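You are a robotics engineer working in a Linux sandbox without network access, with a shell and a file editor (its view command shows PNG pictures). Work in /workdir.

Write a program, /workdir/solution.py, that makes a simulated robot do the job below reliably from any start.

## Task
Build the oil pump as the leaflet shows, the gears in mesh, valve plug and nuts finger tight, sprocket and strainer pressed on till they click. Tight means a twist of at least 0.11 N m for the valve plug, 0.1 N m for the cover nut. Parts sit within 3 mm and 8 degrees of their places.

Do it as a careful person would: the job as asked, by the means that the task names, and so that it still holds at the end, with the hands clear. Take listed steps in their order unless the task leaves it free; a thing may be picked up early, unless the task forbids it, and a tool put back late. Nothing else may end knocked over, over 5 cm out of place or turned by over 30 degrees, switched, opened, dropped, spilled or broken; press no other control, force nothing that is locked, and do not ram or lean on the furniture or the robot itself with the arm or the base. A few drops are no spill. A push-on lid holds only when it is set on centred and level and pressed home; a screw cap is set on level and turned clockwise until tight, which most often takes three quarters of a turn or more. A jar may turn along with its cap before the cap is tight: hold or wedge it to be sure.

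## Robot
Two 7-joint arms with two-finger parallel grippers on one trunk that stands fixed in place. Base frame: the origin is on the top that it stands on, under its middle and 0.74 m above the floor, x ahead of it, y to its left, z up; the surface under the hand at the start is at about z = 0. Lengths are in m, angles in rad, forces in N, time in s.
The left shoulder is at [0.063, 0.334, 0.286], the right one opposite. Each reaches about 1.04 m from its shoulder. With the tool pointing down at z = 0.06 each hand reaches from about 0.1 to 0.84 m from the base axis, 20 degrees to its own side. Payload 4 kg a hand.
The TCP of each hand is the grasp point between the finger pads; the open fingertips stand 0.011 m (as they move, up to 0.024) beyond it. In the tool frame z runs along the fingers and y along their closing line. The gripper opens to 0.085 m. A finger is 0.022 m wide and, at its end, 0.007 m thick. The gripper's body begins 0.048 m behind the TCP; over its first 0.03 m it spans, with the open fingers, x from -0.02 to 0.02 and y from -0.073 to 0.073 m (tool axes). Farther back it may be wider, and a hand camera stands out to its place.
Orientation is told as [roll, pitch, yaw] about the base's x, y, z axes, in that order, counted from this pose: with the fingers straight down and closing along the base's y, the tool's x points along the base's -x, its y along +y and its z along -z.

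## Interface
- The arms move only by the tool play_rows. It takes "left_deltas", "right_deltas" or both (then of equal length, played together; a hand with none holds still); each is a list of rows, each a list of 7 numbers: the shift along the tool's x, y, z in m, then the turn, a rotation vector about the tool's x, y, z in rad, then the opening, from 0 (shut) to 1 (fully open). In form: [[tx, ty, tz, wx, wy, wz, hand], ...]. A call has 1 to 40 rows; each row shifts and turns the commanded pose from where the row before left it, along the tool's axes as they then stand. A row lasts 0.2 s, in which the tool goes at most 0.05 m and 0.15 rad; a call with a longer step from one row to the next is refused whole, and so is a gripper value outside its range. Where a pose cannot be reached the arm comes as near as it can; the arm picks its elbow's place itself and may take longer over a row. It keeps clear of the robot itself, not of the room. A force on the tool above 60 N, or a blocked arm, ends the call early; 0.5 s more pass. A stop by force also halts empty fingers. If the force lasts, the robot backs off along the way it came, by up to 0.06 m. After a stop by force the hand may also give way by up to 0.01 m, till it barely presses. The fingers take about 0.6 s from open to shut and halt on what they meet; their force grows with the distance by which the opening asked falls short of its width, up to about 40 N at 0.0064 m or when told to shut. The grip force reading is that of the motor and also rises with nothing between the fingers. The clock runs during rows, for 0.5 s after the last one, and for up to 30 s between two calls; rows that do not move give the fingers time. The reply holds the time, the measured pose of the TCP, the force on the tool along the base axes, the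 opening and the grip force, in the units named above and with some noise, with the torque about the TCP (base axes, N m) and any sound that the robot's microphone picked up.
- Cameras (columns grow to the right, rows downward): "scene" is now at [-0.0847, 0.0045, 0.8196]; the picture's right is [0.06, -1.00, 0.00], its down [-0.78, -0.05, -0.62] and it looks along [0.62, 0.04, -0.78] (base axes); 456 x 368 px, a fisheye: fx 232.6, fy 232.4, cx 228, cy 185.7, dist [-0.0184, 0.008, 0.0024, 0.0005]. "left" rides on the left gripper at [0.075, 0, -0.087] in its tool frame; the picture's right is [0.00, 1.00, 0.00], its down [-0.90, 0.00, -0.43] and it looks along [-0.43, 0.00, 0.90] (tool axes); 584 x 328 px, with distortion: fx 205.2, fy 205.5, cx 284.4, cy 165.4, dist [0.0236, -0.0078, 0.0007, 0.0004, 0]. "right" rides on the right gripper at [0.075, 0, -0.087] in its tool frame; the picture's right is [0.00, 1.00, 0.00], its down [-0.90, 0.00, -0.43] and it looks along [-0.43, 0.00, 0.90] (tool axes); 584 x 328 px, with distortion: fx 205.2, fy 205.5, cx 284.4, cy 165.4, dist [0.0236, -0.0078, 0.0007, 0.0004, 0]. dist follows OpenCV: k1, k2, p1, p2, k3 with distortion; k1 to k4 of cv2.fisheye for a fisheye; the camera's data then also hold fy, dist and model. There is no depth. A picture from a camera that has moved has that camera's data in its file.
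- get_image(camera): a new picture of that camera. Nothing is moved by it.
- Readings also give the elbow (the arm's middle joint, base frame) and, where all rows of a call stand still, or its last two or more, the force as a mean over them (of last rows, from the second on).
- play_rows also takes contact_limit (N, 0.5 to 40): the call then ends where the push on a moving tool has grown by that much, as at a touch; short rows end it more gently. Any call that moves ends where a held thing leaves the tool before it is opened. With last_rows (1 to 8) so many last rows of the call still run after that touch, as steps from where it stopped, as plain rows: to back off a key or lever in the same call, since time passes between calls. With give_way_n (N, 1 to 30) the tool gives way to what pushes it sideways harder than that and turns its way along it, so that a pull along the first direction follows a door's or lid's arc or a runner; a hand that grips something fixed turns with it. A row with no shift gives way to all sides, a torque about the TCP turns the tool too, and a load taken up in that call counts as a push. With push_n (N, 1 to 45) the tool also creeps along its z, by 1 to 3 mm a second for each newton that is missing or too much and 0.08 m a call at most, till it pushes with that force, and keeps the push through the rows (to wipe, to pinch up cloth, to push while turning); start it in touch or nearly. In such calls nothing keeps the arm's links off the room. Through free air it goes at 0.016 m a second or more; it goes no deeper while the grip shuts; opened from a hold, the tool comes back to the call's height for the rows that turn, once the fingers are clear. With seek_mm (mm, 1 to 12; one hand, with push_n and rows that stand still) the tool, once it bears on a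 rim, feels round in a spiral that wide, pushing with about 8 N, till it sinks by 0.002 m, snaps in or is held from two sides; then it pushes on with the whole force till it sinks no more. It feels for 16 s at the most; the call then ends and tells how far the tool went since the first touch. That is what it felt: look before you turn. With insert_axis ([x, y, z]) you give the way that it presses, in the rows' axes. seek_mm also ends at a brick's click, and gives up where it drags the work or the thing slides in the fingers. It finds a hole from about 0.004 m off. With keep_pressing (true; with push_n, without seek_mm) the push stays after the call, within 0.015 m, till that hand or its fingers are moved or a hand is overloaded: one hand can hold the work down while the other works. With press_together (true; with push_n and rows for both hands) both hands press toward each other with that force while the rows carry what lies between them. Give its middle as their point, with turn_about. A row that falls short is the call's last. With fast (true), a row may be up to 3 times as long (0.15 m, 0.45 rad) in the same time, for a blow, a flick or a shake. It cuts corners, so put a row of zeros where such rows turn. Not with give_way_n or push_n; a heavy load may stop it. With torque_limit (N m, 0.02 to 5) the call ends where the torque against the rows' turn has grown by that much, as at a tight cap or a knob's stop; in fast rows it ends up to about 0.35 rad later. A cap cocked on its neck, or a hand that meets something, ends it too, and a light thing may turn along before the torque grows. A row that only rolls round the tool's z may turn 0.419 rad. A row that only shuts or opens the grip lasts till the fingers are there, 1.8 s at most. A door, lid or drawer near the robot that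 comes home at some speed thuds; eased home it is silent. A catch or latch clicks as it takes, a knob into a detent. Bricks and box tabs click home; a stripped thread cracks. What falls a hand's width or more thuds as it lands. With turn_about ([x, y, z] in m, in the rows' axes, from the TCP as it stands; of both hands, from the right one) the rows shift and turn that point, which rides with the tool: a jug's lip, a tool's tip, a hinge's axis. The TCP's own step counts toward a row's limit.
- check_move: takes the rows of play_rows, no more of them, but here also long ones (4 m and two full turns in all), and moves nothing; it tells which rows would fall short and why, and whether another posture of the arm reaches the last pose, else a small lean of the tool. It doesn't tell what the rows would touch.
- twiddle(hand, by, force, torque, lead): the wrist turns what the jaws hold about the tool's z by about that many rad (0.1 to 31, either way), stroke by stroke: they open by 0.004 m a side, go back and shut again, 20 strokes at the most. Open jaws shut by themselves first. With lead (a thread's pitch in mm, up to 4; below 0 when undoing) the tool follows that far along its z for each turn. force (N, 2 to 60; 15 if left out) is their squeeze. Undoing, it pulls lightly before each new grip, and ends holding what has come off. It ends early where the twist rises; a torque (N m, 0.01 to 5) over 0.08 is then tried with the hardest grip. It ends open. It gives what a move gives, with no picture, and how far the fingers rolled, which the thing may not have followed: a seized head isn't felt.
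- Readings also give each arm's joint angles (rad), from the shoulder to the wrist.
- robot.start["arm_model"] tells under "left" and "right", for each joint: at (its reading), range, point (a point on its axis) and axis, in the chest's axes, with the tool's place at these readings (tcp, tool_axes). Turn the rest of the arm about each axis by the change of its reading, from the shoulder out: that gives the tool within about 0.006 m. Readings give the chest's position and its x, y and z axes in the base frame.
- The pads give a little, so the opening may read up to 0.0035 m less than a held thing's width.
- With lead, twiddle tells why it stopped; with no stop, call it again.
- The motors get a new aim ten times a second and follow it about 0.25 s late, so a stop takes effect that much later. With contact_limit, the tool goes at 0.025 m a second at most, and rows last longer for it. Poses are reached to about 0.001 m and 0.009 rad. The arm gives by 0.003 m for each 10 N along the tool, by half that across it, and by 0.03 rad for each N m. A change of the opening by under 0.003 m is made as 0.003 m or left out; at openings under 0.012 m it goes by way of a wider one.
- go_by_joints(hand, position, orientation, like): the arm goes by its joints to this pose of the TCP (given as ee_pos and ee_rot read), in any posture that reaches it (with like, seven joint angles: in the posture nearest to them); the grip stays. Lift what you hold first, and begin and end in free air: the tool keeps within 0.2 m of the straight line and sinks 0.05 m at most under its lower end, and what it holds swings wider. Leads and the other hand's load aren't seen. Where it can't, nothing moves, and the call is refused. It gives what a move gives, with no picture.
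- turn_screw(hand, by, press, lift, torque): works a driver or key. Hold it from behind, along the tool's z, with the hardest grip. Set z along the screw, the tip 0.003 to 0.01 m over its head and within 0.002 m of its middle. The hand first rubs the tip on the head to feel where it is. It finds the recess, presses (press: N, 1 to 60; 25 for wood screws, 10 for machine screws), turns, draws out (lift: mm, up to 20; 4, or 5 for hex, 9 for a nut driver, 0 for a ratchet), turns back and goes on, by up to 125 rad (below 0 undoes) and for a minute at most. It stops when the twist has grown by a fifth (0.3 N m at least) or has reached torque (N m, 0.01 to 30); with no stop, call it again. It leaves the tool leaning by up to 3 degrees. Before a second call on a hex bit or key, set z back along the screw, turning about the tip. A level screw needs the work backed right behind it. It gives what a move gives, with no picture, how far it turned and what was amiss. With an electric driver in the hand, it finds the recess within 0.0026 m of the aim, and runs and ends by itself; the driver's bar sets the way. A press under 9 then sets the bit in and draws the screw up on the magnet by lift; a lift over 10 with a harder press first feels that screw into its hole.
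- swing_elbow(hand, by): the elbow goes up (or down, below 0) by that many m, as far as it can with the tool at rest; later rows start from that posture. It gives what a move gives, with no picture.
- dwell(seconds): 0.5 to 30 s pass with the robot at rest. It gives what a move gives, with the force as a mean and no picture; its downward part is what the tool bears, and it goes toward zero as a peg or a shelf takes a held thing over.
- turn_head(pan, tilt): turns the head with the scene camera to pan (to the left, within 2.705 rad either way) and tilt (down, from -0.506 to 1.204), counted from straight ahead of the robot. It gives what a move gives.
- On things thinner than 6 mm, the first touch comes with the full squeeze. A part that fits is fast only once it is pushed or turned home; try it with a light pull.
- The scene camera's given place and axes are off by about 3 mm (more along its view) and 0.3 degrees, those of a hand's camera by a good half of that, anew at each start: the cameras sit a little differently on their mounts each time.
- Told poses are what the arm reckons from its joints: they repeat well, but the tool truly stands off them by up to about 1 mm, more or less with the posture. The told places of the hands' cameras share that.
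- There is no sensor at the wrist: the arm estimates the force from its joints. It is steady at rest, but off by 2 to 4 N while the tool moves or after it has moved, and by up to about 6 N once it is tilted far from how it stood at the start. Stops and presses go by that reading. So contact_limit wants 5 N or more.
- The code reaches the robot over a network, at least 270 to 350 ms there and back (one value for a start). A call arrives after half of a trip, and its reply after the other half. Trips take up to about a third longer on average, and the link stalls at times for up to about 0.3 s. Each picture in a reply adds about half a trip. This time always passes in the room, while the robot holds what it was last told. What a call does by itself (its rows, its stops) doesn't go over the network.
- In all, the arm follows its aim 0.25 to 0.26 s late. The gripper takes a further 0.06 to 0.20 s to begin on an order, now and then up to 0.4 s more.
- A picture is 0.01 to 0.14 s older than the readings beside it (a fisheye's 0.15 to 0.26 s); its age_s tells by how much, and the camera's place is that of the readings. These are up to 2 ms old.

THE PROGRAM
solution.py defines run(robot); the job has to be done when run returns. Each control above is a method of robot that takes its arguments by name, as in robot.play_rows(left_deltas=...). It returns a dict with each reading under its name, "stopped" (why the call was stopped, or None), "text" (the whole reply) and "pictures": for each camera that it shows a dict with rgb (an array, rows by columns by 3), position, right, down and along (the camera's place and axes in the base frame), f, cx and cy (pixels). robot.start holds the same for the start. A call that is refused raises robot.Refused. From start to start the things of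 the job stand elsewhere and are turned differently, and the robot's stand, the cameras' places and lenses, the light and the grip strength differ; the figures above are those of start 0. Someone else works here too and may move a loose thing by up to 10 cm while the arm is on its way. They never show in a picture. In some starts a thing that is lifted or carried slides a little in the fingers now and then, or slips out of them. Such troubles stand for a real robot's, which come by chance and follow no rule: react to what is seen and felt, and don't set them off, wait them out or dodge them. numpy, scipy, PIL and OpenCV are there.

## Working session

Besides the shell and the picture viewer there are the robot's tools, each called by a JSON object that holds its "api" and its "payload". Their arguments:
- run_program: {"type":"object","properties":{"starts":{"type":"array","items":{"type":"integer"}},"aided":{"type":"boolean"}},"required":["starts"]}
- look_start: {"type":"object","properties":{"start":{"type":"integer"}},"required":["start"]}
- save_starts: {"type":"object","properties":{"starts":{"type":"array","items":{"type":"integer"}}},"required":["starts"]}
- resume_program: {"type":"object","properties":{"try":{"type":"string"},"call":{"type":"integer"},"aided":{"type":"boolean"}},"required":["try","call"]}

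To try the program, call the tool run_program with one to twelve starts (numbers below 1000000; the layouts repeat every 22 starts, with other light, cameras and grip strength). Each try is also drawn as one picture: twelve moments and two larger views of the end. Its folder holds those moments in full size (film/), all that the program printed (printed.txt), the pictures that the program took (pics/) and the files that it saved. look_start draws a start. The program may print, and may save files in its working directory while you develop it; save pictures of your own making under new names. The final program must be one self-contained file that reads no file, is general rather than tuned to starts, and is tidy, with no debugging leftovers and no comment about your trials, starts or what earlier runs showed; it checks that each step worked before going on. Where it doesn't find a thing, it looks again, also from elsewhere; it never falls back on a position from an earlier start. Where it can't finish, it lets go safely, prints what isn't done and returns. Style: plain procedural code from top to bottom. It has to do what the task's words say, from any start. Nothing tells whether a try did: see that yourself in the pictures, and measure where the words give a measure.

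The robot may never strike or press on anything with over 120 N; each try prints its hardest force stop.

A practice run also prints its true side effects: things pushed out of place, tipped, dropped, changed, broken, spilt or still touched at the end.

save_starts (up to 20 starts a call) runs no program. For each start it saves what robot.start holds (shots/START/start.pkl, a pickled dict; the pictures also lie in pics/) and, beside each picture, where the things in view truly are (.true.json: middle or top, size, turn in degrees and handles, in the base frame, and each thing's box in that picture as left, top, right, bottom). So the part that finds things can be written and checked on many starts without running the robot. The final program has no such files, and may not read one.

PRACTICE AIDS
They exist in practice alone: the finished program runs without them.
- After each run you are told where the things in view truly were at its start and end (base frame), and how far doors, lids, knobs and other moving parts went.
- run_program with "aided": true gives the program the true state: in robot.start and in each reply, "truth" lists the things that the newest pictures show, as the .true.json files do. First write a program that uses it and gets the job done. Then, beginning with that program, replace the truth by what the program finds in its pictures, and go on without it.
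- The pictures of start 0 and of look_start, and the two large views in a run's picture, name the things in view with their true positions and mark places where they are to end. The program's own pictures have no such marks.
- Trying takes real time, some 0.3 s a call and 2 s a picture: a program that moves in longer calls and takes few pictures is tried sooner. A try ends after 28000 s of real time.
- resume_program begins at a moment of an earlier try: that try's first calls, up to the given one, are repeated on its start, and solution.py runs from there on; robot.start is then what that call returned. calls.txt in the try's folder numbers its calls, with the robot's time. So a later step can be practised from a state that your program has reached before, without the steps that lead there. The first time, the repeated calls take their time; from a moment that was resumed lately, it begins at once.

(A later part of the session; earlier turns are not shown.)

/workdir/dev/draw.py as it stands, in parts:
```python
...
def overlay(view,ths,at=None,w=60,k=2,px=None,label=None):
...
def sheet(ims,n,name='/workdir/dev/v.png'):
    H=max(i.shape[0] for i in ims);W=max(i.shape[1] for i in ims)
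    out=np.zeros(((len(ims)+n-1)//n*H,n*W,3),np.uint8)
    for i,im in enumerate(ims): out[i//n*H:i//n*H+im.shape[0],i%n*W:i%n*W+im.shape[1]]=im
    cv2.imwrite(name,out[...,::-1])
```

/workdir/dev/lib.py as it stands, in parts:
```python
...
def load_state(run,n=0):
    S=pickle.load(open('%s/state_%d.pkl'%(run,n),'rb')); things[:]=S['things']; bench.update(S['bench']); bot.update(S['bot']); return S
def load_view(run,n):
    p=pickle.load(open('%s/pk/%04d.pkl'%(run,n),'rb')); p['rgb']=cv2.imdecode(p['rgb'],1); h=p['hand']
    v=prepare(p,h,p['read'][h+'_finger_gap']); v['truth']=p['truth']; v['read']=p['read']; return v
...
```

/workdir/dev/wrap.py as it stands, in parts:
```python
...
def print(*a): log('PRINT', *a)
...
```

```bash
cd /workdir && python3 dev/sum.py 027 | sed 's/ REFUSED go_by_joints it found no way there; nothing moved/R/g' | cut -c1-1000; grep "found" runs/027_start116/log.txt | cut -c1-120; awk '$1>=43 && $1<=80' runs/027_start116/log.txt | grep -v "picture\|load_on\|found\| \. " | cut -c1-200
```

```text
027_start111 1945.6s spin:h1.0 | idle:h-0.0 | driv:h-0.0 | pist:{the piston isn't where it was@143},down,sus@165,slid@167,SLID@167[ 0.2 0. -2.5]t90/97,!!193R,feel,v[1.03 0.78 0. ],h0.0 | spri:sus@228,v[ 0.85 -0.78 0. ],h0.0 | plug:h-0.1 | gask:h-0.7 | cove:h-1.2 | nut:h-0.5 | nut:h-0.2 | nut:down,h-0.3 | nut:down,h-0.1 | spro:snap,h1.2 | stra:snap,h-0.0
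027_start112 2303.4s spin:h-2.0 | idle:h0.1 | driv:h0.1 | pist:tight-32@145,tight-53@151,v[0.98 0.77 0. ],h0.0 | spri:v[ 1.04 -0.35 0. ],h0.0 | plug:down,{the plug slipped out of the fingers@246},hunt@246,h-0.7 | gask:{the fingers didn't close on the gasket as planned@306},{the fingers didn't close on the gasket as planned@321},h-0.6 | cove:h-1.0 | nut:tight-82@394,down,tight-73@412,h-0.5 | nut:h-0.5 | nut:!!501R,!!503R,!!504R,!!506R,tight-71@508,!!510R,!!512R,!!514R,!!515R,tight-73@517,tight-72@526,down,sus@535,!!539R,!!540R,!!541R,!!542R,!!544R,!!545R,tight-86@548,{the right arm found no way@548},down,h-0.6 | nut:drag@602,down,h-0.5 | spro:snap,h0.6 | stra:tight-4@713,{the strainer is no longer where it was seen@726},tight-40@750,feel,snap,h0.5
027_start113 1987.8s spin:h-0.8 | idle:h-0.4 | driv:h-0.2 | pist:v[1.18 0.67 0. ],h0.0 | spri:v[ 1.07 -0.47 0. ],h0.0 | plug:h-1.1 | gask:h-0.8 | cove:h-1.6 | nut:h-0.9 | nut:h-0.7 | nut:h-1.5 | nut:down,h-1.0 | spro:snap,h-0.6 | stra:snap,h0.2
027_start114 1790.1s spin:h-0.4 | idle:h0.4 | driv:h0.9 | pist:v[0.97 0.79 0. ],h0.0 | spri:v[ 1.14 -0.5 0. ],h0.0 | plug:{the fingers didn't close on the plug as planned@218},{the plug isn't where it was@230},h-0.7 | gask:h-0.4 | cove:h-1.0 | nut:h0.1 | nut:h-0.4 | nut:h-0.2 | nut:h-1.1 | spro:snap,h1.2 | stra:snap,h0.5
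027_start115 1995.6s spin:feel,h-2.0 | idle:h0.1 | driv:h0.9 | pist:v[0.97 0.77 0. ],h0.0 | spri:v[ 1.07 -0.56 0. ],h0.0 | plug:{the plug is no longer where it was seen@220},{the plug isn't where it was@232},down,h-0.4 | gask:h-0.2 | cove:h-0.8 | nut:h0.6 | nut:h-0.1 | nut:down,h0.1 | nut:down,SLID@522[ 0.8 -2.5 0.6]t0/0,h-0.6 | spro:snap,h1.9 | stra:snap,h1.3
027_start116 513.4s {the spindle slipped out of the fingers@63},hunt@63,{the spindle isn't where it was@77},{the spindle isn't where it was@88},hunt@88,{the spindle isn't where it was@125},{the spindle isn't where it was@131},{the spindle isn't where it was@137},{the spindle isn't where it was@143},{the spindle isn't where it was@180},{the spindle isn't where it was@187},{the spindle isn't where it was@193},{the spindle isn't where it was@200},{the spindle is no longer where it was seen@210},{the spindle isn't where it was@217},{the spindle isn't where it was@223} Stopped: it went wrong too often. Not done: spindle, idler gear,
  43  112.0      found column(0.0 0.0 0.0 t0.0 y0.0) s0.00
  43  112.0      found column(60.0 332.0 0.0 t0.0 y0.0) s0.00
  43  112.0      found column(60.0 -332.0 0.0 t0.0 y0.0) s0.00
  43  112.0      found pump(286.9 -161.4 0.0 t0.0 y90.0) s0.27
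  43  112.0      found leaflet(584.1 -139.4 134.0 t60.0 y-2.6) s0.31
  43  112.0      found gear block(202.2 121.0 0.0 t0.0 y80.1) s0.75
  43  112.0      found valve block(272.4 -437.3 0.0 t0.0 y88.9) s0.76
  43  112.0      found rest(379.2 -376.7 0.0 t0.0 y89.9) s0.61
  43  112.0      found rest(369.4 76.0 0.0 t0.0 y85.7) s0.37
  43  112.0      found spindle(148.4 -11.0 -0.5 t0.0 y9.3) s0.60
  43  112.0      found idler gear(359.6 -33.9 5.7 t19.2 y27.8) s0.40
  43  112.0      found drive gear(246.7 -17.4 0.0 t0.0 y-5.3) s0.45
  43  112.0      found piston(274.1 -604.0 -1.0 t0.0 y3.7) s0.87
  43  112.0      found spring(396.4 -262.8 -0.5 t0.0 y1.4) s0.61
  43  112.0      found plug(184.5 -249.0 -0.5 t0.0 y16.8) s0.59
  43  112.0      found gasket(369.7 76.1 16.1 t0.3 y85.7) s0.70
  43  112.0      found cover(412.3 -492.3 0.0 t0.0 y-63.1) s0.69
  43  112.0      found nut(337.3 -122.7 10.4 t0.0 y19.8) s0.55
  43  112.0      found nut(455.2 -362.0 0.0 t0.0 y-18.7) s0.53
  43  112.0      found nut(184.5 -524.1 0.0 t0.0 y-41.1) s0.48
  43  112.0      found nut(314.0 -440.1 6.8 t85.1 y65.3) s0.38
  43  112.0      found sprocket(177.5 -457.5 0.0 t0.0 y10.8) s0.52
  43  112.0      found strainer(169.1 191.9 7.5 t71.5 y3.3) s0.60
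  43  112.0  < survey = None [54.0s]
  43  112.0      mount {'left': array([-0.0011,  0.0018,  0.0005, -0.0007, -0.0016, -0.0001]), 'right': array([-0.0016,  0.0011, -0.0014,  0.0002,  0.001 , -0.0004])} {'low': array([-0.045, -0.75 ]), 
  43  112.0  > fit_part spindle (15.5000, 0, 16.5000) 0.0120 0.0070 0.0015
  43  112.0   > fetch spindle <24>
  43  112.0    < plan_direct spindle(148.4 -11.0 -0.5 t0.0 y9.3) s0.60 <24> = plan[left c1.10 w11.8 gap25.8 (0.0 0.0 60.9 t180.0 y-225.0)] [0.6s]
  43  112.0    > inspect [ 0.1484 -0.011   0.0219] left
  49  156.8     < look [ 0.1484 -0.011   0.0219] left 0.0950 = <3> [0.5s]
  49  156.8    < inspect = <3> [1.5s]
  49  156.8        near gear block(202.2 121.0 0.0 t0.0 y80.1) s0.75  true-est [ 0.8 -1.   0. ] tilt 0/0
  49  156.8        near spindle(148.3 -11.1 -0.5 t0.0 y20.6) s0.68  true-est [ 0.7 -0.9  1.1] tilt 0/0
  49  156.8        missing []
  49  156.8    < is_doubtful spindle(148.3 -11.1 -0.5 t0.0 y20.6) s0.68 = False [0.0s]
  49  156.8    < plan_direct spindle(148.3 -11.1 -0.5 t0.0 y20.6) s0.68 <24> = plan[left c1.19 w11.8 gap25.8 (0.0 0.0 60.9 t180.0 y26.8)] [0.9s]
  49  156.8    > grasp spindle(148.3 -11.1 -0.5 t0.0 y20.6) s0.68 plan[left c1.19 w11.8 gap25.8 (0.0 0.0 60.9 t180.0 y26.8)] <3>
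  59  179.9     < note_grip spindle(148.5 -11.2 -0.5 t0.0 y20.6) s0.68 {} = 0.4140 [0.1s]
  59  179.9         in_hand (-0.2 0.0 60.7 t179.9 y26.8) -> (-0.5 0.0 60.5 t179.9 y26.8) shown (-1.0 0.0 60.3 t179.9 y26.8)  true-est [ 0.3 -1.1  0.9] tilt 1/0
  60  182.5    < grasp = None [0.7s]
  60  182.5   < fetch = left [3.7s]
  60  182.5   > insert left <24> 0.0120 0.0070 0.0015
  60  182.5    > aim left <24> 0.0120 0.0015
  63  188.5  PRINT Trying again: the spindle slipped out of the fingers.
  63  188.5  > fit_part spindle (15.5000, 0, 16.5000) 0.0120 0.0070 0.0015
  63  188.5   > fetch spindle <24>
  63  188.5    > hunt spindle
  63  188.5     > inspect [ 0.2867 -0.1465  0.    ]
  69  198.2      < look [ 0.2867 -0.1465  0.    ] None 0.1700 = <3> [0.4s]
  69  198.2     < inspect = <3> [1.1s]
  69  198.2         near pump(286.9 -161.4 0.0 t0.0 y90.0) s0.27 
  69  198.2         near nut(336.4 -123.1 10.5 t0.0 y24.2) s0.71  true-est [ 0.6  0.1 -0.5] tilt 0/0
  69  198.2         missing []
  69  198.2    < hunt = None [1.2s]
  69  198.2    < plan_direct spindle(242.1 -306.1 5.9 t89.7 y-59.7) s0.46 <24> = None [0.0s]
  69  198.2    > inspect [ 0.2264 -0.3222  0.006 ] None
  77  214.7     < look [ 0.2264 -0.3222  0.006 ] None 0.0950 = <3> [0.5s]
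  77  214.7    < inspect = <3> [1.3s]
  77  214.7        near pump(286.9 -161.4 0.0 t0.0 y90.0) s0.27 
  77  214.7        near valve block(272.4 -437.3 0.0 t0.0 y88.9) s0.76  true-est [-0.4  0.3  0. ] tilt 0/0
  77  214.7        missing []
  77  214.7  PRINT Trying again: the spindle isn't where it was.
  77  214.7  > fit_part spindle (15.5000, 0, 16.5000) 0.0120 0.0070 0.0015
  77  214.7   > fetch spindle <24>
  77  214.7    < plan_direct spindle(228.8 -459.9 4.9 t46.8 y146.1) s0.62 <24> = plan[right c1.27 w11.8 gap25.8 (0.0 0.0 60.9 t180.0 y-24.6)] [0.5s]
  77  214.7    > inspect [ 0.2374 -0.4738  0.0202] right
```

```bash
cd /workdir && awk '$1>=60 && $1<=224' runs/027_start116/log.txt | grep -v "picture\|load_on\|found\|near pump\|near gear\|near valve\|< look\|< inspect\|fit_part\|> fetch" | awk '$1<=64 || !/ \. /' | cut -c1-190 | head -90; ls runs/027_start116/ov | head -40
```

```text
  60  182.5       . play_r l 4r [ -0.   0. -40.]  (148.2 -11.2 100.9 t179.9 y47.5) gap 11.5 F [ 0.7 -0.9 -1.1]  
  60  182.5    < grasp = None [0.7s]
  60  182.5   < fetch = left [3.7s]
  60  182.5   > insert left <24> 0.0120 0.0070 0.0015
  60  182.5    > aim left <24> 0.0120 0.0015
  61  184.0       . play_r l 3r [ -0.    0.  -61.6]  (148.4 -11.5 162.5 t179.9 y47.5) gap 11.5 F [-0.5 -1.  -1.5]  
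  62  186.6       . go_by_ l   (287.0 -146.4 161.8 t179.7 y86.7) gap 11.5 F [0.3 1.2 0. ]  
  63  188.5       . play_r l 3r [ 0.1  0.  61. ] {'contact_limit': 10} (286.7 -146.5 133.3 t179.9 y86.6) gap 0.0 F [-1.3 -0.5  1.5] STOP  2 : the held thing left the tool stopped in row 2 (l
  63  188.5  PRINT Trying again: the spindle slipped out of the fingers.
  63  188.5    > hunt spindle
  63  188.5     > inspect [ 0.2867 -0.1465  0.    ]
  64  190.3         . play_r l 4r [-84.9   3.2 -36.8]  (286.3 -61.1 170.3 t179.6 y-269.9) gap 0.0 F [-1.1 -1.6 -0.8]  
  69  198.2         near nut(336.4 -123.1 10.5 t0.0 y24.2) s0.71  true-est [ 0.6  0.1 -0.5] tilt 0/0
  69  198.2         missing []
  69  198.2    < hunt = None [1.2s]
  69  198.2    < plan_direct spindle(242.1 -306.1 5.9 t89.7 y-59.7) s0.46 <24> = None [0.0s]
  69  198.2    > inspect [ 0.2264 -0.3222  0.006 ] None
  77  214.7        missing []
  77  214.7  PRINT Trying again: the spindle isn't where it was.
  77  214.7    < plan_direct spindle(228.8 -459.9 4.9 t46.8 y146.1) s0.62 <24> = plan[right c1.27 w11.8 gap25.8 (0.0 0.0 60.9 t180.0 y-24.6)] [0.5s]
  77  214.7    > inspect [ 0.2374 -0.4738  0.0202] right
  88  239.6        near sprocket(177.5 -457.5 0.0 t0.0 y10.8) s0.52  true-est [-0.5 -0.5  0.5] tilt 0/0
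  88  239.6        missing ['spindle']
  88  239.6  PRINT Trying again: the spindle isn't where it was.
  88  239.6    > hunt spindle
  88  239.6     > inspect [ 0.2374 -0.4738  0.    ]
  94  251.3         near sprocket(177.1 -458.9 0.0 t0.0 y10.1) s0.52  true-est [-0.1  0.9  0.5] tilt 0/0
  94  251.3         missing ['spindle']
  94  251.3     > sweep 0.3000
 119  297.3     < sweep = <12> [1.3s]
 119  297.3    < hunt = None [5.0s]
 119  297.3    < plan_direct spindle(282.9 -59.1 22.4 t8.6 y67.0) s0.31 <24> = None [2.8s]
 119  297.3    > inspect [ 0.2818 -0.0623  0.0445] None
 125  311.6        near drive gear(246.2 -17.4 0.0 t0.0 y-5.4) s0.55  true-est [ 0.4 -0.5  0.3] tilt 0/0
 125  311.6        missing []
 125  311.6  PRINT Trying again: the spindle isn't where it was.
 125  311.6    < plan_direct spindle(230.8 -141.0 16.1 t89.5 y-5.3) s0.44 <24> = None [0.2s]
 125  311.6    > inspect [ 0.2306 -0.1634  0.0163] None
 131  320.6        missing []
 131  320.6  PRINT Trying again: the spindle isn't where it was.
 131  320.6    < plan_direct spindle(347.5 -286.5 4.7 t60.3 y-13.3) s0.25 <24> = plan[left c2.17 w11.8 gap25.8 (5.4 -9.8 55.4 t145.6 y-241.1)] [0.9s]
 131  320.6    > inspect [ 0.3422 -0.2678  0.0158] left
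 137  332.5        near spring(396.4 -262.4 -0.5 t0.0 y4.3) s0.76  true-est [ 0.6 -0.6  0.5] tilt 0/0
 137  332.5        missing []
 137  332.5  PRINT Trying again: the spindle isn't where it was.
 137  332.5    < plan_direct spindle(267.7 -220.8 6.6 t15.7 y16.2) s0.22 <24> = plan[left c1.43 w11.8 gap18.8 (-0.0 -0.0 60.9 t180.0 y-259.3)] [1.3s]
 137  332.5    > inspect [ 0.2674 -0.2269  0.0282] left
 143  344.4        near spindle(231.3 -146.5 10.9 t64.7 y15.5) s0.21  true-est [51.2 27.4 26.5] tilt 38/65
 143  344.4        missing []
 143  344.4  PRINT Trying again: the spindle isn't where it was.
 143  344.4    < plan_direct spindle(231.3 -146.5 10.9 t64.7 y15.5) s0.21 <24> = None [1.5s]
 143  344.4    > inspect [ 0.2348 -0.1664  0.0205] None
 149  356.2        near spindle(231.7 -133.2 16.3 t89.8 y-3.5) s0.24  true-est [54.3 16.6 30.6] tilt 38/90
 149  356.2        missing []
 149  356.2     > sweep 0.3000
 174  399.3     < sweep = <12> [1.4s]
 174  399.3    < is_doubtful spindle(295.0 -52.3 12.6 t25.0 y-2.8) s0.25 = True [3.3s]
 174  399.3    < plan_direct spindle(295.0 -52.3 12.6 t25.0 y-2.8) s0.25 <24> = plan[right c4.90 w11.8 gap25.8 (-5.0 10.7 59.5 t168.5 y-65.0)] [3.2s]
 174  399.3    > inspect [ 0.2875 -0.058   0.0329] right
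 180  412.3        near drive gear(246.2 -17.4 0.0 t0.0 y-5.4) s0.55  true-est [ 0.4 -0.5  0.3] tilt 0/0
 180  412.3        missing []
 180  412.3  PRINT Trying again: the spindle isn't where it was.
 180  412.3    < plan_direct spindle(233.5 -140.5 16.4 t89.6 y-6.4) s0.36 <24> = None [0.2s]
 180  412.3    > inspect [ 0.2331 -0.1629  0.0166] None
 187  424.6        missing []
 187  424.6  PRINT Trying again: the spindle isn't where it was.
 187  424.6    < plan_direct spindle(294.3 -268.1 5.8 t18.1 y-96.4) s0.24 <24> = plan[right c1.70 w11.8 gap25.8 (2.3 3.7 60.5 t168.5 y-121.6)] [1.5s]
 187  424.6    > inspect [ 0.2951 -0.275   0.0271] right
 193  437.5        near spindle(270.1 -239.7 9.9 t0.0 y-50.0) s0.26  true-est [ 15.9 100.7  14.7] tilt 38/0
 193  437.5        missing []
 193  437.5  PRINT Trying again: the spindle isn't where it was.
 193  437.5    < plan_direct spindle(270.1 -239.7 9.9 t0.0 y-50.0) s0.26 <24> = plan[left c1.29 w11.8 gap25.8 (0.0 0.0 60.9 t180.0 y-195.0)] [0.7s]
 193  437.5    > inspect [ 0.2701 -0.2397  0.0323] left
 200  455.3        missing []
 200  455.3  PRINT Trying again: the spindle isn't where it was.
 200  455.3    < plan_direct spindle(241.8 -180.0 16.6 t89.9 y-16.6) s0.32 <24> = None [0.3s]
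 200  455.3    > inspect [ 0.242  -0.1576  0.0166] None
 206  468.2        near spindle(233.5 -161.5 9.5 t0.0 y2.6) s0.32  true-est [52.5 22.5 15.1] tilt 38/0
 206  468.2        missing []
 206  468.2    < is_doubtful spindle(233.5 -161.5 9.5 t0.0 y2.6) s0.32 = False [0.0s]
 206  468.2    < plan_direct spindle(233.5 -161.5 9.5 t0.0 y2.6) s0.32 <24> = plan[left c1.72 w11.8 gap18.8 (0.0 0.0 60.9 t180.0 y-180.0)] [2.3s]
 206  468.2    > grasp spindle(233.5 -161.5 9.5 t0.0 y2.6) s0.32 plan[left c1.72 w11.8 gap18.8 (0.0 0.0 60.9 t180.0 y-180.0)] <3>
 210  478.4  PRINT Trying again: the spindle is no longer where it was seen.
 210  478.4    < plan_direct spindle(233.5 -161.5 9.5 t0.0 y2.6) s0.32 <24> = plan[left c1.62 w11.8 gap18.8 (0.0 0.0 60.9 t180.0 y-180.0)] [1.7s]
 210  478.4    > inspect [ 0.2335 -0.1615  0.0319] left
 217  495.5        missing []
 217  495.5  PRINT Trying again: the spindle isn't where it was.
 217  495.5    < plan_direct spindle(333.6 -269.4 14.9 t49.3 y8.3) s0.41 <24> = plan[left c4.16 w11.8 gap25.8 (13.6 -7.9 54.3 t134.2 y-210.2)] [3.3s]
 217  495.5    > inspect [ 0.3231 -0.256   0.0295] left
 223  508.3        near spindle(249.3 -213.7 15.0 t43.3 y-4.1) s0.26  true-est [26.  85.7 15.7] tilt 38/43
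0049_inspect.jpg
0059_grip_spindle.jpg
0069_inspect.jpg
0077_inspect.jpg
0088_inspect.jpg
0094_inspect.jpg
0125_inspect.jpg
0131_inspect.jpg
0137_inspect.jpg
0143_inspect.jpg
0149_inspect.jpg
0180_inspect.jpg
0187_inspect.jpg
0193_inspect.jpg
0200_inspect.jpg
0206_inspect.jpg
0217_inspect.jpg
0223_inspect.jpg
```

```bash
cd /workdir && cat > dev/t21.py <<'E'
exec(open('/workdir/dev/lib.py').read())
run=sys.argv[1]; load_state(run)
V=[load_view(run,n) for n in map(int,sys.argv[2:])]
sheet([overlay(v,[],k=1.3,label=n) for v,n in zip(V,sys.argv[2:])],2)
for v in V: print([(t['name'],t['centre'],t.get('tilt')) for t in v['truth'] if 'spindle' in t['name']])
E
ls runs/027_start116/pk | tr '\n' ' ' | cut -c1-700; python3 dev/t21.py runs/027_start116 59 65 67 69 73 75
```

```text
0005.pkl 0007.pkl 0009.pkl 0011.pkl 0013.pkl 0015.pkl 0017.pkl 0020.pkl 0022.pkl 0024.pkl 0026.pkl 0028.pkl 0030.pkl 0032.pkl 0034.pkl 0036.pkl 0039.pkl 0041.pkl 0043.pkl 0045.pkl 0047.pkl 0049.pkl 0055.pkl 0059.pkl 0066.pkl 0067.pkl 0069.pkl 0071.pkl 0073.pkl 0077.pkl 0081.pkl 0084.pkl 0088.pkl 0090.pkl 0092.pkl 0094.pkl 0096.pkl 0098.pkl 0100.pkl 0102.pkl 0104.pkl 0106.pkl 0109.pkl 0111.pkl 0113.pkl 0115.pkl 0117.pkl 0119.pkl 0121.pkl 0123.pkl 0125.pkl 0127.pkl 0129.pkl 0131.pkl 0133.pkl 0135.pkl 0137.pkl 0139.pkl 0141.pkl 0143.pkl 0145.pkl 0147.pkl 0149.pkl 0151.pkl 0153.pkl 0155.pkl 0157.pkl 0159.pkl 0161.pkl 0164.pkl 0166.pkl 0168.pkl 0170.pkl 0172.pkl 0174.pkl 0176.pkl 0178.pkl 0180.pkTraceback (most recent call last):
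  File "/workdir/dev/t21.py", line 3, in <module>
    V=[load_view(run,n) for n in map(int,sys.argv[2:])]
       ~~~~~~~~~^^^^^^^
  File "<string>", line 21, in load_view
FileNotFoundError: [Errno 2] No such file or directory: 'runs/027_start116/pk/0065.pkl'
```

```bash
cd /workdir && wc -l src/*.py && ls runs | tail -20 && cat src/35_find.py
```

```text
   91 src/00_head.py
   74 src/10_shapes.py
  112 src/20_models.py
   59 src/25_arm.py
  193 src/30_vision.py
  254 src/35_find.py
  240 src/40_motion.py
  151 src/45_look.py
  186 src/50_grasp.py
  464 src/60_build.py
 1824 total
023_start9
024_start13
024_start16
024_start17
024_start18
024_start7
024_start8
025_start16
025_start17
025_start19
025_start20
025_start21
025_start9
026_start17
027_start111
027_start112
027_start113
027_start114
027_start115
027_start116


# ---------------------------------------------------------------- finding things

LEANING = {'pump': (0,), 'gear block': (0,), 'valve block': (0,), 'rest': (0,), 'gasket': (0, 0.25, 0.5), 'cover': (0, 0.25, 0.5, np.pi),
           'spindle': (0, 0.4, 0.8, 1.2, 1.57), 'spring': (0, 0.4, 0.8, 1.2, 1.57), 'idler gear': (0, 0.4, 0.8, 1.2, 1.57),
           'piston': (0, 0.4, 0.8, 1.2, 1.57)}
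TWO_FACED = ('spindle', 'idler gear', 'spring', 'gasket')
LARGE_TO_SMALL = (('pump',), ('gasket', 'cover', 'gear block', 'valve block'), ('rest', 'strainer', 'sprocket', 'drive gear', 'idler gear'),
                  ('spindle', 'spring', 'plug', 'piston', 'nut'))
FLAT = np.eye(6)[[0, 1, 5]]
VOXEL = 0.004


@functools.cache
def colours_of(kind):
    """For each label, how surely this kind of thing shows it."""
    return np.max([shows_as(material) for material in model_of(kind)['skins']], 0)


def foot_of(kind, pose):
    """The height of a thing's lowest point."""
    return (model_of(kind)['edges'][:, 0] @ pose[2, :3]).min() + pose[2, 3]


@functools.cache
def attitudes(kind):
    """Poses in which a kind of thing may lie, with its middle over the origin and its lowest point on the mat."""
    model = model_of(kind)
    pitch = 2 * np.pi / model['fold']
    spins = np.linspace(0, pitch, max(1, round(pitch / (0.17 if model['size'] > 0.1 else 0.3))), endpoint=False)
    poses = []
    for tilt in LEANING.get(kind, (0, 0.4, 0.8, 1.2, 1.65, 2.1, np.pi)):
        for heading in np.linspace(0, 2 * np.pi, max(1, round(16 * np.sin(tilt))), endpoint=False):
            poses += list(about_z(heading) @ about_y(tilt) @ about_z(spins - heading) @ shift(-model['middle']))
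    return np.array([shift(-foot_of(kind, pose) * UP) @ pose for pose in poses])


def views_on(views, place, count):
    """The nearest views in which a place is in the picture and mostly uncovered."""
    worth = []
    for view in views:
        uv, depth = project(view, place + 0.008 * np.r_[np.eye(3), -np.eye(3)[:2]])
        row, column, inside = pixel_of(view, uv)
        worth.append((inside & (depth < view['depth'][row, column] + 0.012)).mean() / np.linalg.norm(view['eye'] - place))
    return [views[k] for k in np.argsort(worth)[::-1][:count] if worth[k] > 0]


def behind_leaflet(points):
    local = carry(inverse(of_kind('leaflet')[0]['pose']), points)
    return (local[:, 2] < 0.006) & (np.abs(local[:, 1]) < 0.225)


def over_housing(points):
    pose = of_kind('pump')[0]['pose']
    return np.zeros(len(points), bool) if pose is None else (np.abs(carry(inverse(pose), points)[:, :2] - [0.025, 0]) < [0.08, 0.045]).all(1)


def strange_voxels(views, low, high):
    """Voxels between two corners that show neither as mat nor as a known thing, with each label's share of the views."""
    shape = np.r_[np.ceil((high - low) / VOXEL).astype(int), 22]
    cells = np.indices(shape, np.int16).reshape(3, -1).T
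    points = (cells + np.float32(0.5)) * VOXEL + np.float32([*low, 0])
    keep = ~behind_leaflet(points) & ((cells[:, 2] < 13) | over_housing(points))
    cells, points, counts = cells[keep], points[keep], np.zeros((keep.sum(), len(LABELS)), np.uint8)
    for view in views:
        uv, depth = project(view, points)
        row, column, inside = pixel_of(view, uv)
        seen = np.flatnonzero(inside & (depth < np.minimum(view['depth'][row, column], 0.5)))
        counts[seen, view['fresh'][row[seen], column[seen]]] += 1
        keep = counts[:, 0] < 3 + 0.5 * counts[:, 1:-1].sum(1)
        cells, points, counts = cells[keep], points[keep], counts[keep]
    shares = counts / (counts[:, :-1].sum(1, keepdims=True) + np.float32(0.3) * counts[:, -1:] + 1)
    return dict(corner=np.r_[low, 0], cell=VOXEL, shape=shape, cells=cells, shares=shares)


def colour_share(kind, pose, views):
    """How much of a thing's outline in the views is filled by its own colours, unless other things account for them."""
    model = model_of(kind)
    own = every_pixel = 0
    for view in views:
        uv, depth = project(view, carry(pose, model['hull']))
        row, column, inside = pixel_of(view, uv)
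        seen = inside & (depth < view['depth'][row, column] + 0.005)
        own += sum(weight * colours_of(kind)[view[name][row[seen], column[seen]]].sum() for name, weight in (('labels', 0.4), ('fresh', 0.6)))
        every_pixel += seen.sum()
    return own / (every_pixel + 0.1 * len(model['hull']))


def bodies_near(kind, pose, others):
    middle = spot(pose, model_of(kind)['middle'])
    for other in others:
        model = model_of(other['kind'])
        if np.linalg.norm(spot(other['pose'], model['middle']) - middle) < (model['size'] + model_of(kind)['size']) / 2 + 0.01:
            yield model, inverse(other['pose'])


def overlap(kind, pose, others):
    """How much of a thing would lie inside the mat or other things."""
    points = carry(pose, model_of(kind)['bulk'])
    inside = (points[:, 2] < -0.002) | behind_leaflet(points)
    for model, back in bodies_near(kind, pose, others):
        inside |= filled(model, model['core'], carry(back, points))
    return inside.mean()


def footing(kind, pose, others):
    """How far a thing floats over what is under it, and whether another thing props it up."""
    points = carry(pose, model_of(kind)['hull'])
    drops = np.arange(-0.006, 0.02, 0.001)
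    air, propped = foot_of(kind, pose), False
    for model, back in bodies_near(kind, pose, others):
        touches = filled(model, model['body'], carry(back, points - drops[:, None, None] * UP)).sum(1)
        air = min(air, drops[touches > 0.01 * len(points)].min(initial=1) - 0.001)
        raised = points[points[:, 2] > points[:, 2].min() + 0.004]
        propped |= filled(model, model['body'], carry(back, raised + 0.0025 * np.r_[np.eye(3)[:2], -np.eye(3)][:, None])).any()
    return air, propped


def rested(kind, pose, others):
    """The pose that a thing would topple into on level ground, set down on what is under it."""
    model = model_of(kind)
    angles = np.radians(np.arange(-90, 91))
    middle = spot(pose, model['middle'])
    poses = shift(middle) @ turned(np.outer(angles, unit(np.cross(UP, pose[:3, 2])))) @ shift(-middle) @ pose
    height = (poses[:, 2, :3] @ (model['balance'] - model['edges'][::5, 0]).T).max(1)
    lows = np.flatnonzero(height <= ndimage.minimum_filter1d(height, 21))
    pose = poses[lows[np.abs(angles[lows]).argmin()]]
    if abs(pose[2, 2]) > 0.995:
        pose = shift(middle) @ turned(np.cross(pose[:3, 2] * np.sign(pose[2, 2]), UP)) @ shift(-middle) @ pose
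    return shift(-footing(kind, pose, others)[0] * UP) @ pose


def other_way_up(kind, pose):
    return pose @ shift(2 * model_of(kind)['middle']) @ about_y(np.pi) @ about_z(np.pi)


def judge(kind, poses, views, others):
    """The likeliest pose near some guessed ones, with its score. Poses of plain rest are favoured."""
    model = model_of(kind)
    widths, count = (2.5, 2, 1.5, 1.5, 1, 1), 250
    poses, scores = fit_poses(model, views, poses, widths, count, FLAT if LEANING.get(kind) == (0,) else np.eye(6))
    options = [(score, pose, False) for score, pose in zip(scores, poses)]
    if LEANING.get(kind) != (0,):
        poses = poses[np.argsort(-scores)[:3]]
        upright = attitudes(kind)[attitudes(kind)[:, 2, 2] > 0.999] if model['size'] < 0.1 else np.zeros((0, 4, 4))
        upright = shift(spot(poses[0], model['middle']) - model['middle'][2] * UP) @ upright
        poses, scores = fit_poses(model, views, np.array([rested(kind, pose, others) for pose in (*poses, *upright)]), (3,) + widths, count, FLAT)
        options += [(score * (1.2 if model['size'] < 0.1 else 1.08), pose, True) for score, pose in zip(scores, poses)]
    best = dict(kind=kind, pose=poses[0], score=0)
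    for score, pose, at_rest in sorted(options, key=lambda option: -option[0]):
        if kind in TWO_FACED and pose[2, 2] < 0:
            pose = other_way_up(kind, pose)
        score *= 1 - (0.12 if kind == 'piston' else 0.07) * tilt_of(pose)
        if score > best['score']:
            floating, propped = footing(kind, pose, others)
            score *= min(1, 0.3 + colour_share(kind, pose, views)) * np.interp(overlap(kind, pose, others), (0.1, 0.4), (1, 0.3))
            if model['size'] < 0.1:
                score *= np.interp(floating, (0.002, 0.01), (1, 0.6)) * (1 if at_rest or propped else 0.85)
            best = dict(kind=kind, pose=pose, score=score) if score > best['score'] else best
    return best


def candidates(kind, views, voxels, count):
    """Fits a kind of thing at so many places where its colours gather."""
    model = model_of(kind)
    votes = np.zeros(voxels['shape'], np.float32)
    votes[tuple(voxels['cells'].T)] = voxels['shares'] @ colours_of(kind)
    votes = ndimage.gaussian_filter(votes, 0.6)
    width = np.ptp(model['hull'][:, 1])
    heat = ndimage.uniform_filter(votes, np.clip([width / VOXEL, width / VOXEL, model['height'] / VOXEL], 2, [99, 99, 5]).astype(int)).max(2)
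    probes = model['hull'][np.random.default_rng(0).permutation(len(model['hull']))[:50]]
    probes = carry(attitudes(kind), probes)
    span = np.linspace(-1, 1, 9 if model['size'] > 0.2 else 7 if model['size'] > 0.1 else 5) * max(0.005, 0.25 * model['size'])
    rows, columns = np.indices(heat.shape)
    found = []
    for _ in range(count):
        peak = np.unravel_index(heat.argmax(), heat.shape)
        if heat[peak] < 0.07:
            break
        heat[np.hypot(rows - peak[0], columns - peak[1]) * VOXEL < max(0.012, 0.3 * model['size'])] = 0
        place = voxels['corner'] + np.r_[np.add(peak, 0.5) * VOXEL, 0]
        levels = (0,) if LEANING.get(kind) == (0,) else (0, 0.009, 0.016) + (0.0285, 0.053, 0.063) * int(over_housing(place[None])[0])
        places = place + np.array([[x, y, z] for x in span for y in span for z in levels])
        fill = np.array([filled(voxels, votes, probes + foot).mean(1) for foot in places])
        chosen = np.argsort(-fill.ravel())[:20]
        chosen = np.r_[chosen, (fill.argmax(0) * len(probes) + np.arange(len(probes)))[np.argsort(-fill.max(0))[:100]]]
        poses = shift(places[chosen // len(probes)]) @ attitudes(kind)[chosen % len(probes)]
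        near = views_on(views, spot(poses[0], model['middle']), 5)
        if near:
            widths = (8, 6, 5, 4, 3, 2) if model['size'] > 0.1 else (4, 3, 2.5, 2, 1.5)
            poses, scores = fit_poses(model, near, poses, widths, 90 if model['size'] > 0.1 else 60, FLAT if len(levels) == 1 else np.eye(6))
            found.append(judge(kind, poses[np.argsort(-scores)[:10]], near, others_than()))
    return found


def doubts_on(guess):
    """The scores that closer looks have given to this kind of thing at about this place, where they were poor."""
    return [doubted['score'] for doubted in bot['doubted']
            if doubted['kind'] == guess['kind'] and np.linalg.norm(middle_of(doubted) - middle_of(guess)) < 0.05]


def find(kinds, views, low, high, guesses=(), enough=0.21):
    """Gives poses to missing things of these kinds that the views show between two corners, the surest first."""
    for group in LARGE_TO_SMALL:
        wanted = [thing for thing in of_kind(*group) if thing['pose'] is None and thing['kind'] in kinds]
        if not wanted:
            continue
        hide_behind(views, others_than())
        voxels = strange_voxels(views, np.maximum(low, bench['low']), np.minimum(high, bench['high']))
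        count = int((2 * len(wanted) + 3) * np.clip(np.prod(np.subtract(high, low)) / 0.1, 0.6, 1))
        found = [guess for kind in dict.fromkeys(thing['kind'] for thing in wanted) for guess in candidates(kind, views, voxels, count)]
        for guess in sorted(found + list(guesses), key=lambda option: -min([option['score']] + doubts_on(option))):
            thing = next((thing for thing in wanted if thing['kind'] == guess['kind'] and thing['pose'] is None), None)
            if thing and guess['score'] > enough and overlap(guess['kind'], guess['pose'], others_than()) < 0.2:
                thing.update(guess)


def find_leaflet(leaflet, views):
    """The leaflet leans on its stand at the bench's far side, facing the robot. Its lower edge is found first, then its sides."""
    model, middle = model_of('leaflet'), (bench['low'][1] + bench['high'][1]) / 2
    places = [[x, y, 0.134] for x in bench['high'][0] - np.arange(0.1, 0.24, 0.02) for y in middle + np.arange(-0.16, 0.17, 0.02)]
    poses = (shift(places)[:, None] @ about_z(np.array([-0.06, 0.06])) @ about_y(-1.047)).reshape(-1, 4, 4)
    poses, scores = fit_poses(model, views, poses, (16, 12, 8, 6, 4, 3, 2), 90, FLAT)
    poses = poses[scores.argmax()] @ shift([[x, y, 0] for x in (-0.012, 0, 0.012) for y in np.arange(-0.12, 0.121, 0.008)])
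    poses[:, 2, 3] = 0.134
    poses, scores = fit_poses(model, views, poses, (5, 4, 3, 2, 2), 300, FLAT)
    spots = np.array([[x, y, 0] for x in (-0.16, -0.153, -0.144, -0.12) for y in (-0.235, -0.22, -0.2, -0.12, -0.04, 0.04, 0.12, 0.2, 0.22, 0.235)])
    beside = (np.abs(spots[:, :2]) > [0.1485, 0.21]).any(1)
    right = seen = 0
    for view in views:
        row, column, inside = pixel_of(view, project(view, carry(poses, spots))[0])
        inside &= view['fingers'][row, column] > 0
        right += (inside & ((view['labels'][row, column] == LABELS.index('mat')) == beside)).sum(1)
        seen += inside.sum(1)
    scores *= (right / (seen + 1)) ** 2
    leaflet.update(pose=poses[scores.argmax()], score=scores.max())


def mat_corners(scene):
    """The near right and far left corners of the green mat in a picture of the head's fisheye camera."""
    places = np.stack(np.meshgrid(np.arange(-0.4, 1.0, 0.005), np.arange(-1.1, 1.1, 0.005), [0.0], indexing='ij'), -1)[:, :, 0]
    local = (places - scene['position']) @ np.array([scene['right'], scene['down'], scene['along']]).T
    radius = np.maximum(np.hypot(local[..., 0], local[..., 1]), 1e-9)
    angle = np.arctan2(radius, local[..., 2])
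    scale = angle * np.polyval([*scene['dist'][::-1], 1], angle ** 2) / radius
    maps = (np.float32(scene[c] + scene[f] * scale * local[..., k]) for k, (c, f) in enumerate((('cx', 'f'), ('cy', 'fy'))))
    red, green, blue = cv2.remap(scene['rgb'], *maps, cv2.INTER_LINEAR).astype(float).transpose(2, 0, 1)
    regions, _ = ndimage.label(ndimage.binary_opening((green > 1.12 * red) & (green > 1.08 * blue) & (green > 25), np.ones((3, 3))))
    sizes = np.bincount(regions.ravel())
    mat = places[(regions > 0) & (sizes[regions] > 400), :2]
    if len(mat) < 4000:
        raise Stuck("the bench's mat isn't in sight")
    return np.percentile(mat, [0.3, 99.7], axis=0)
```

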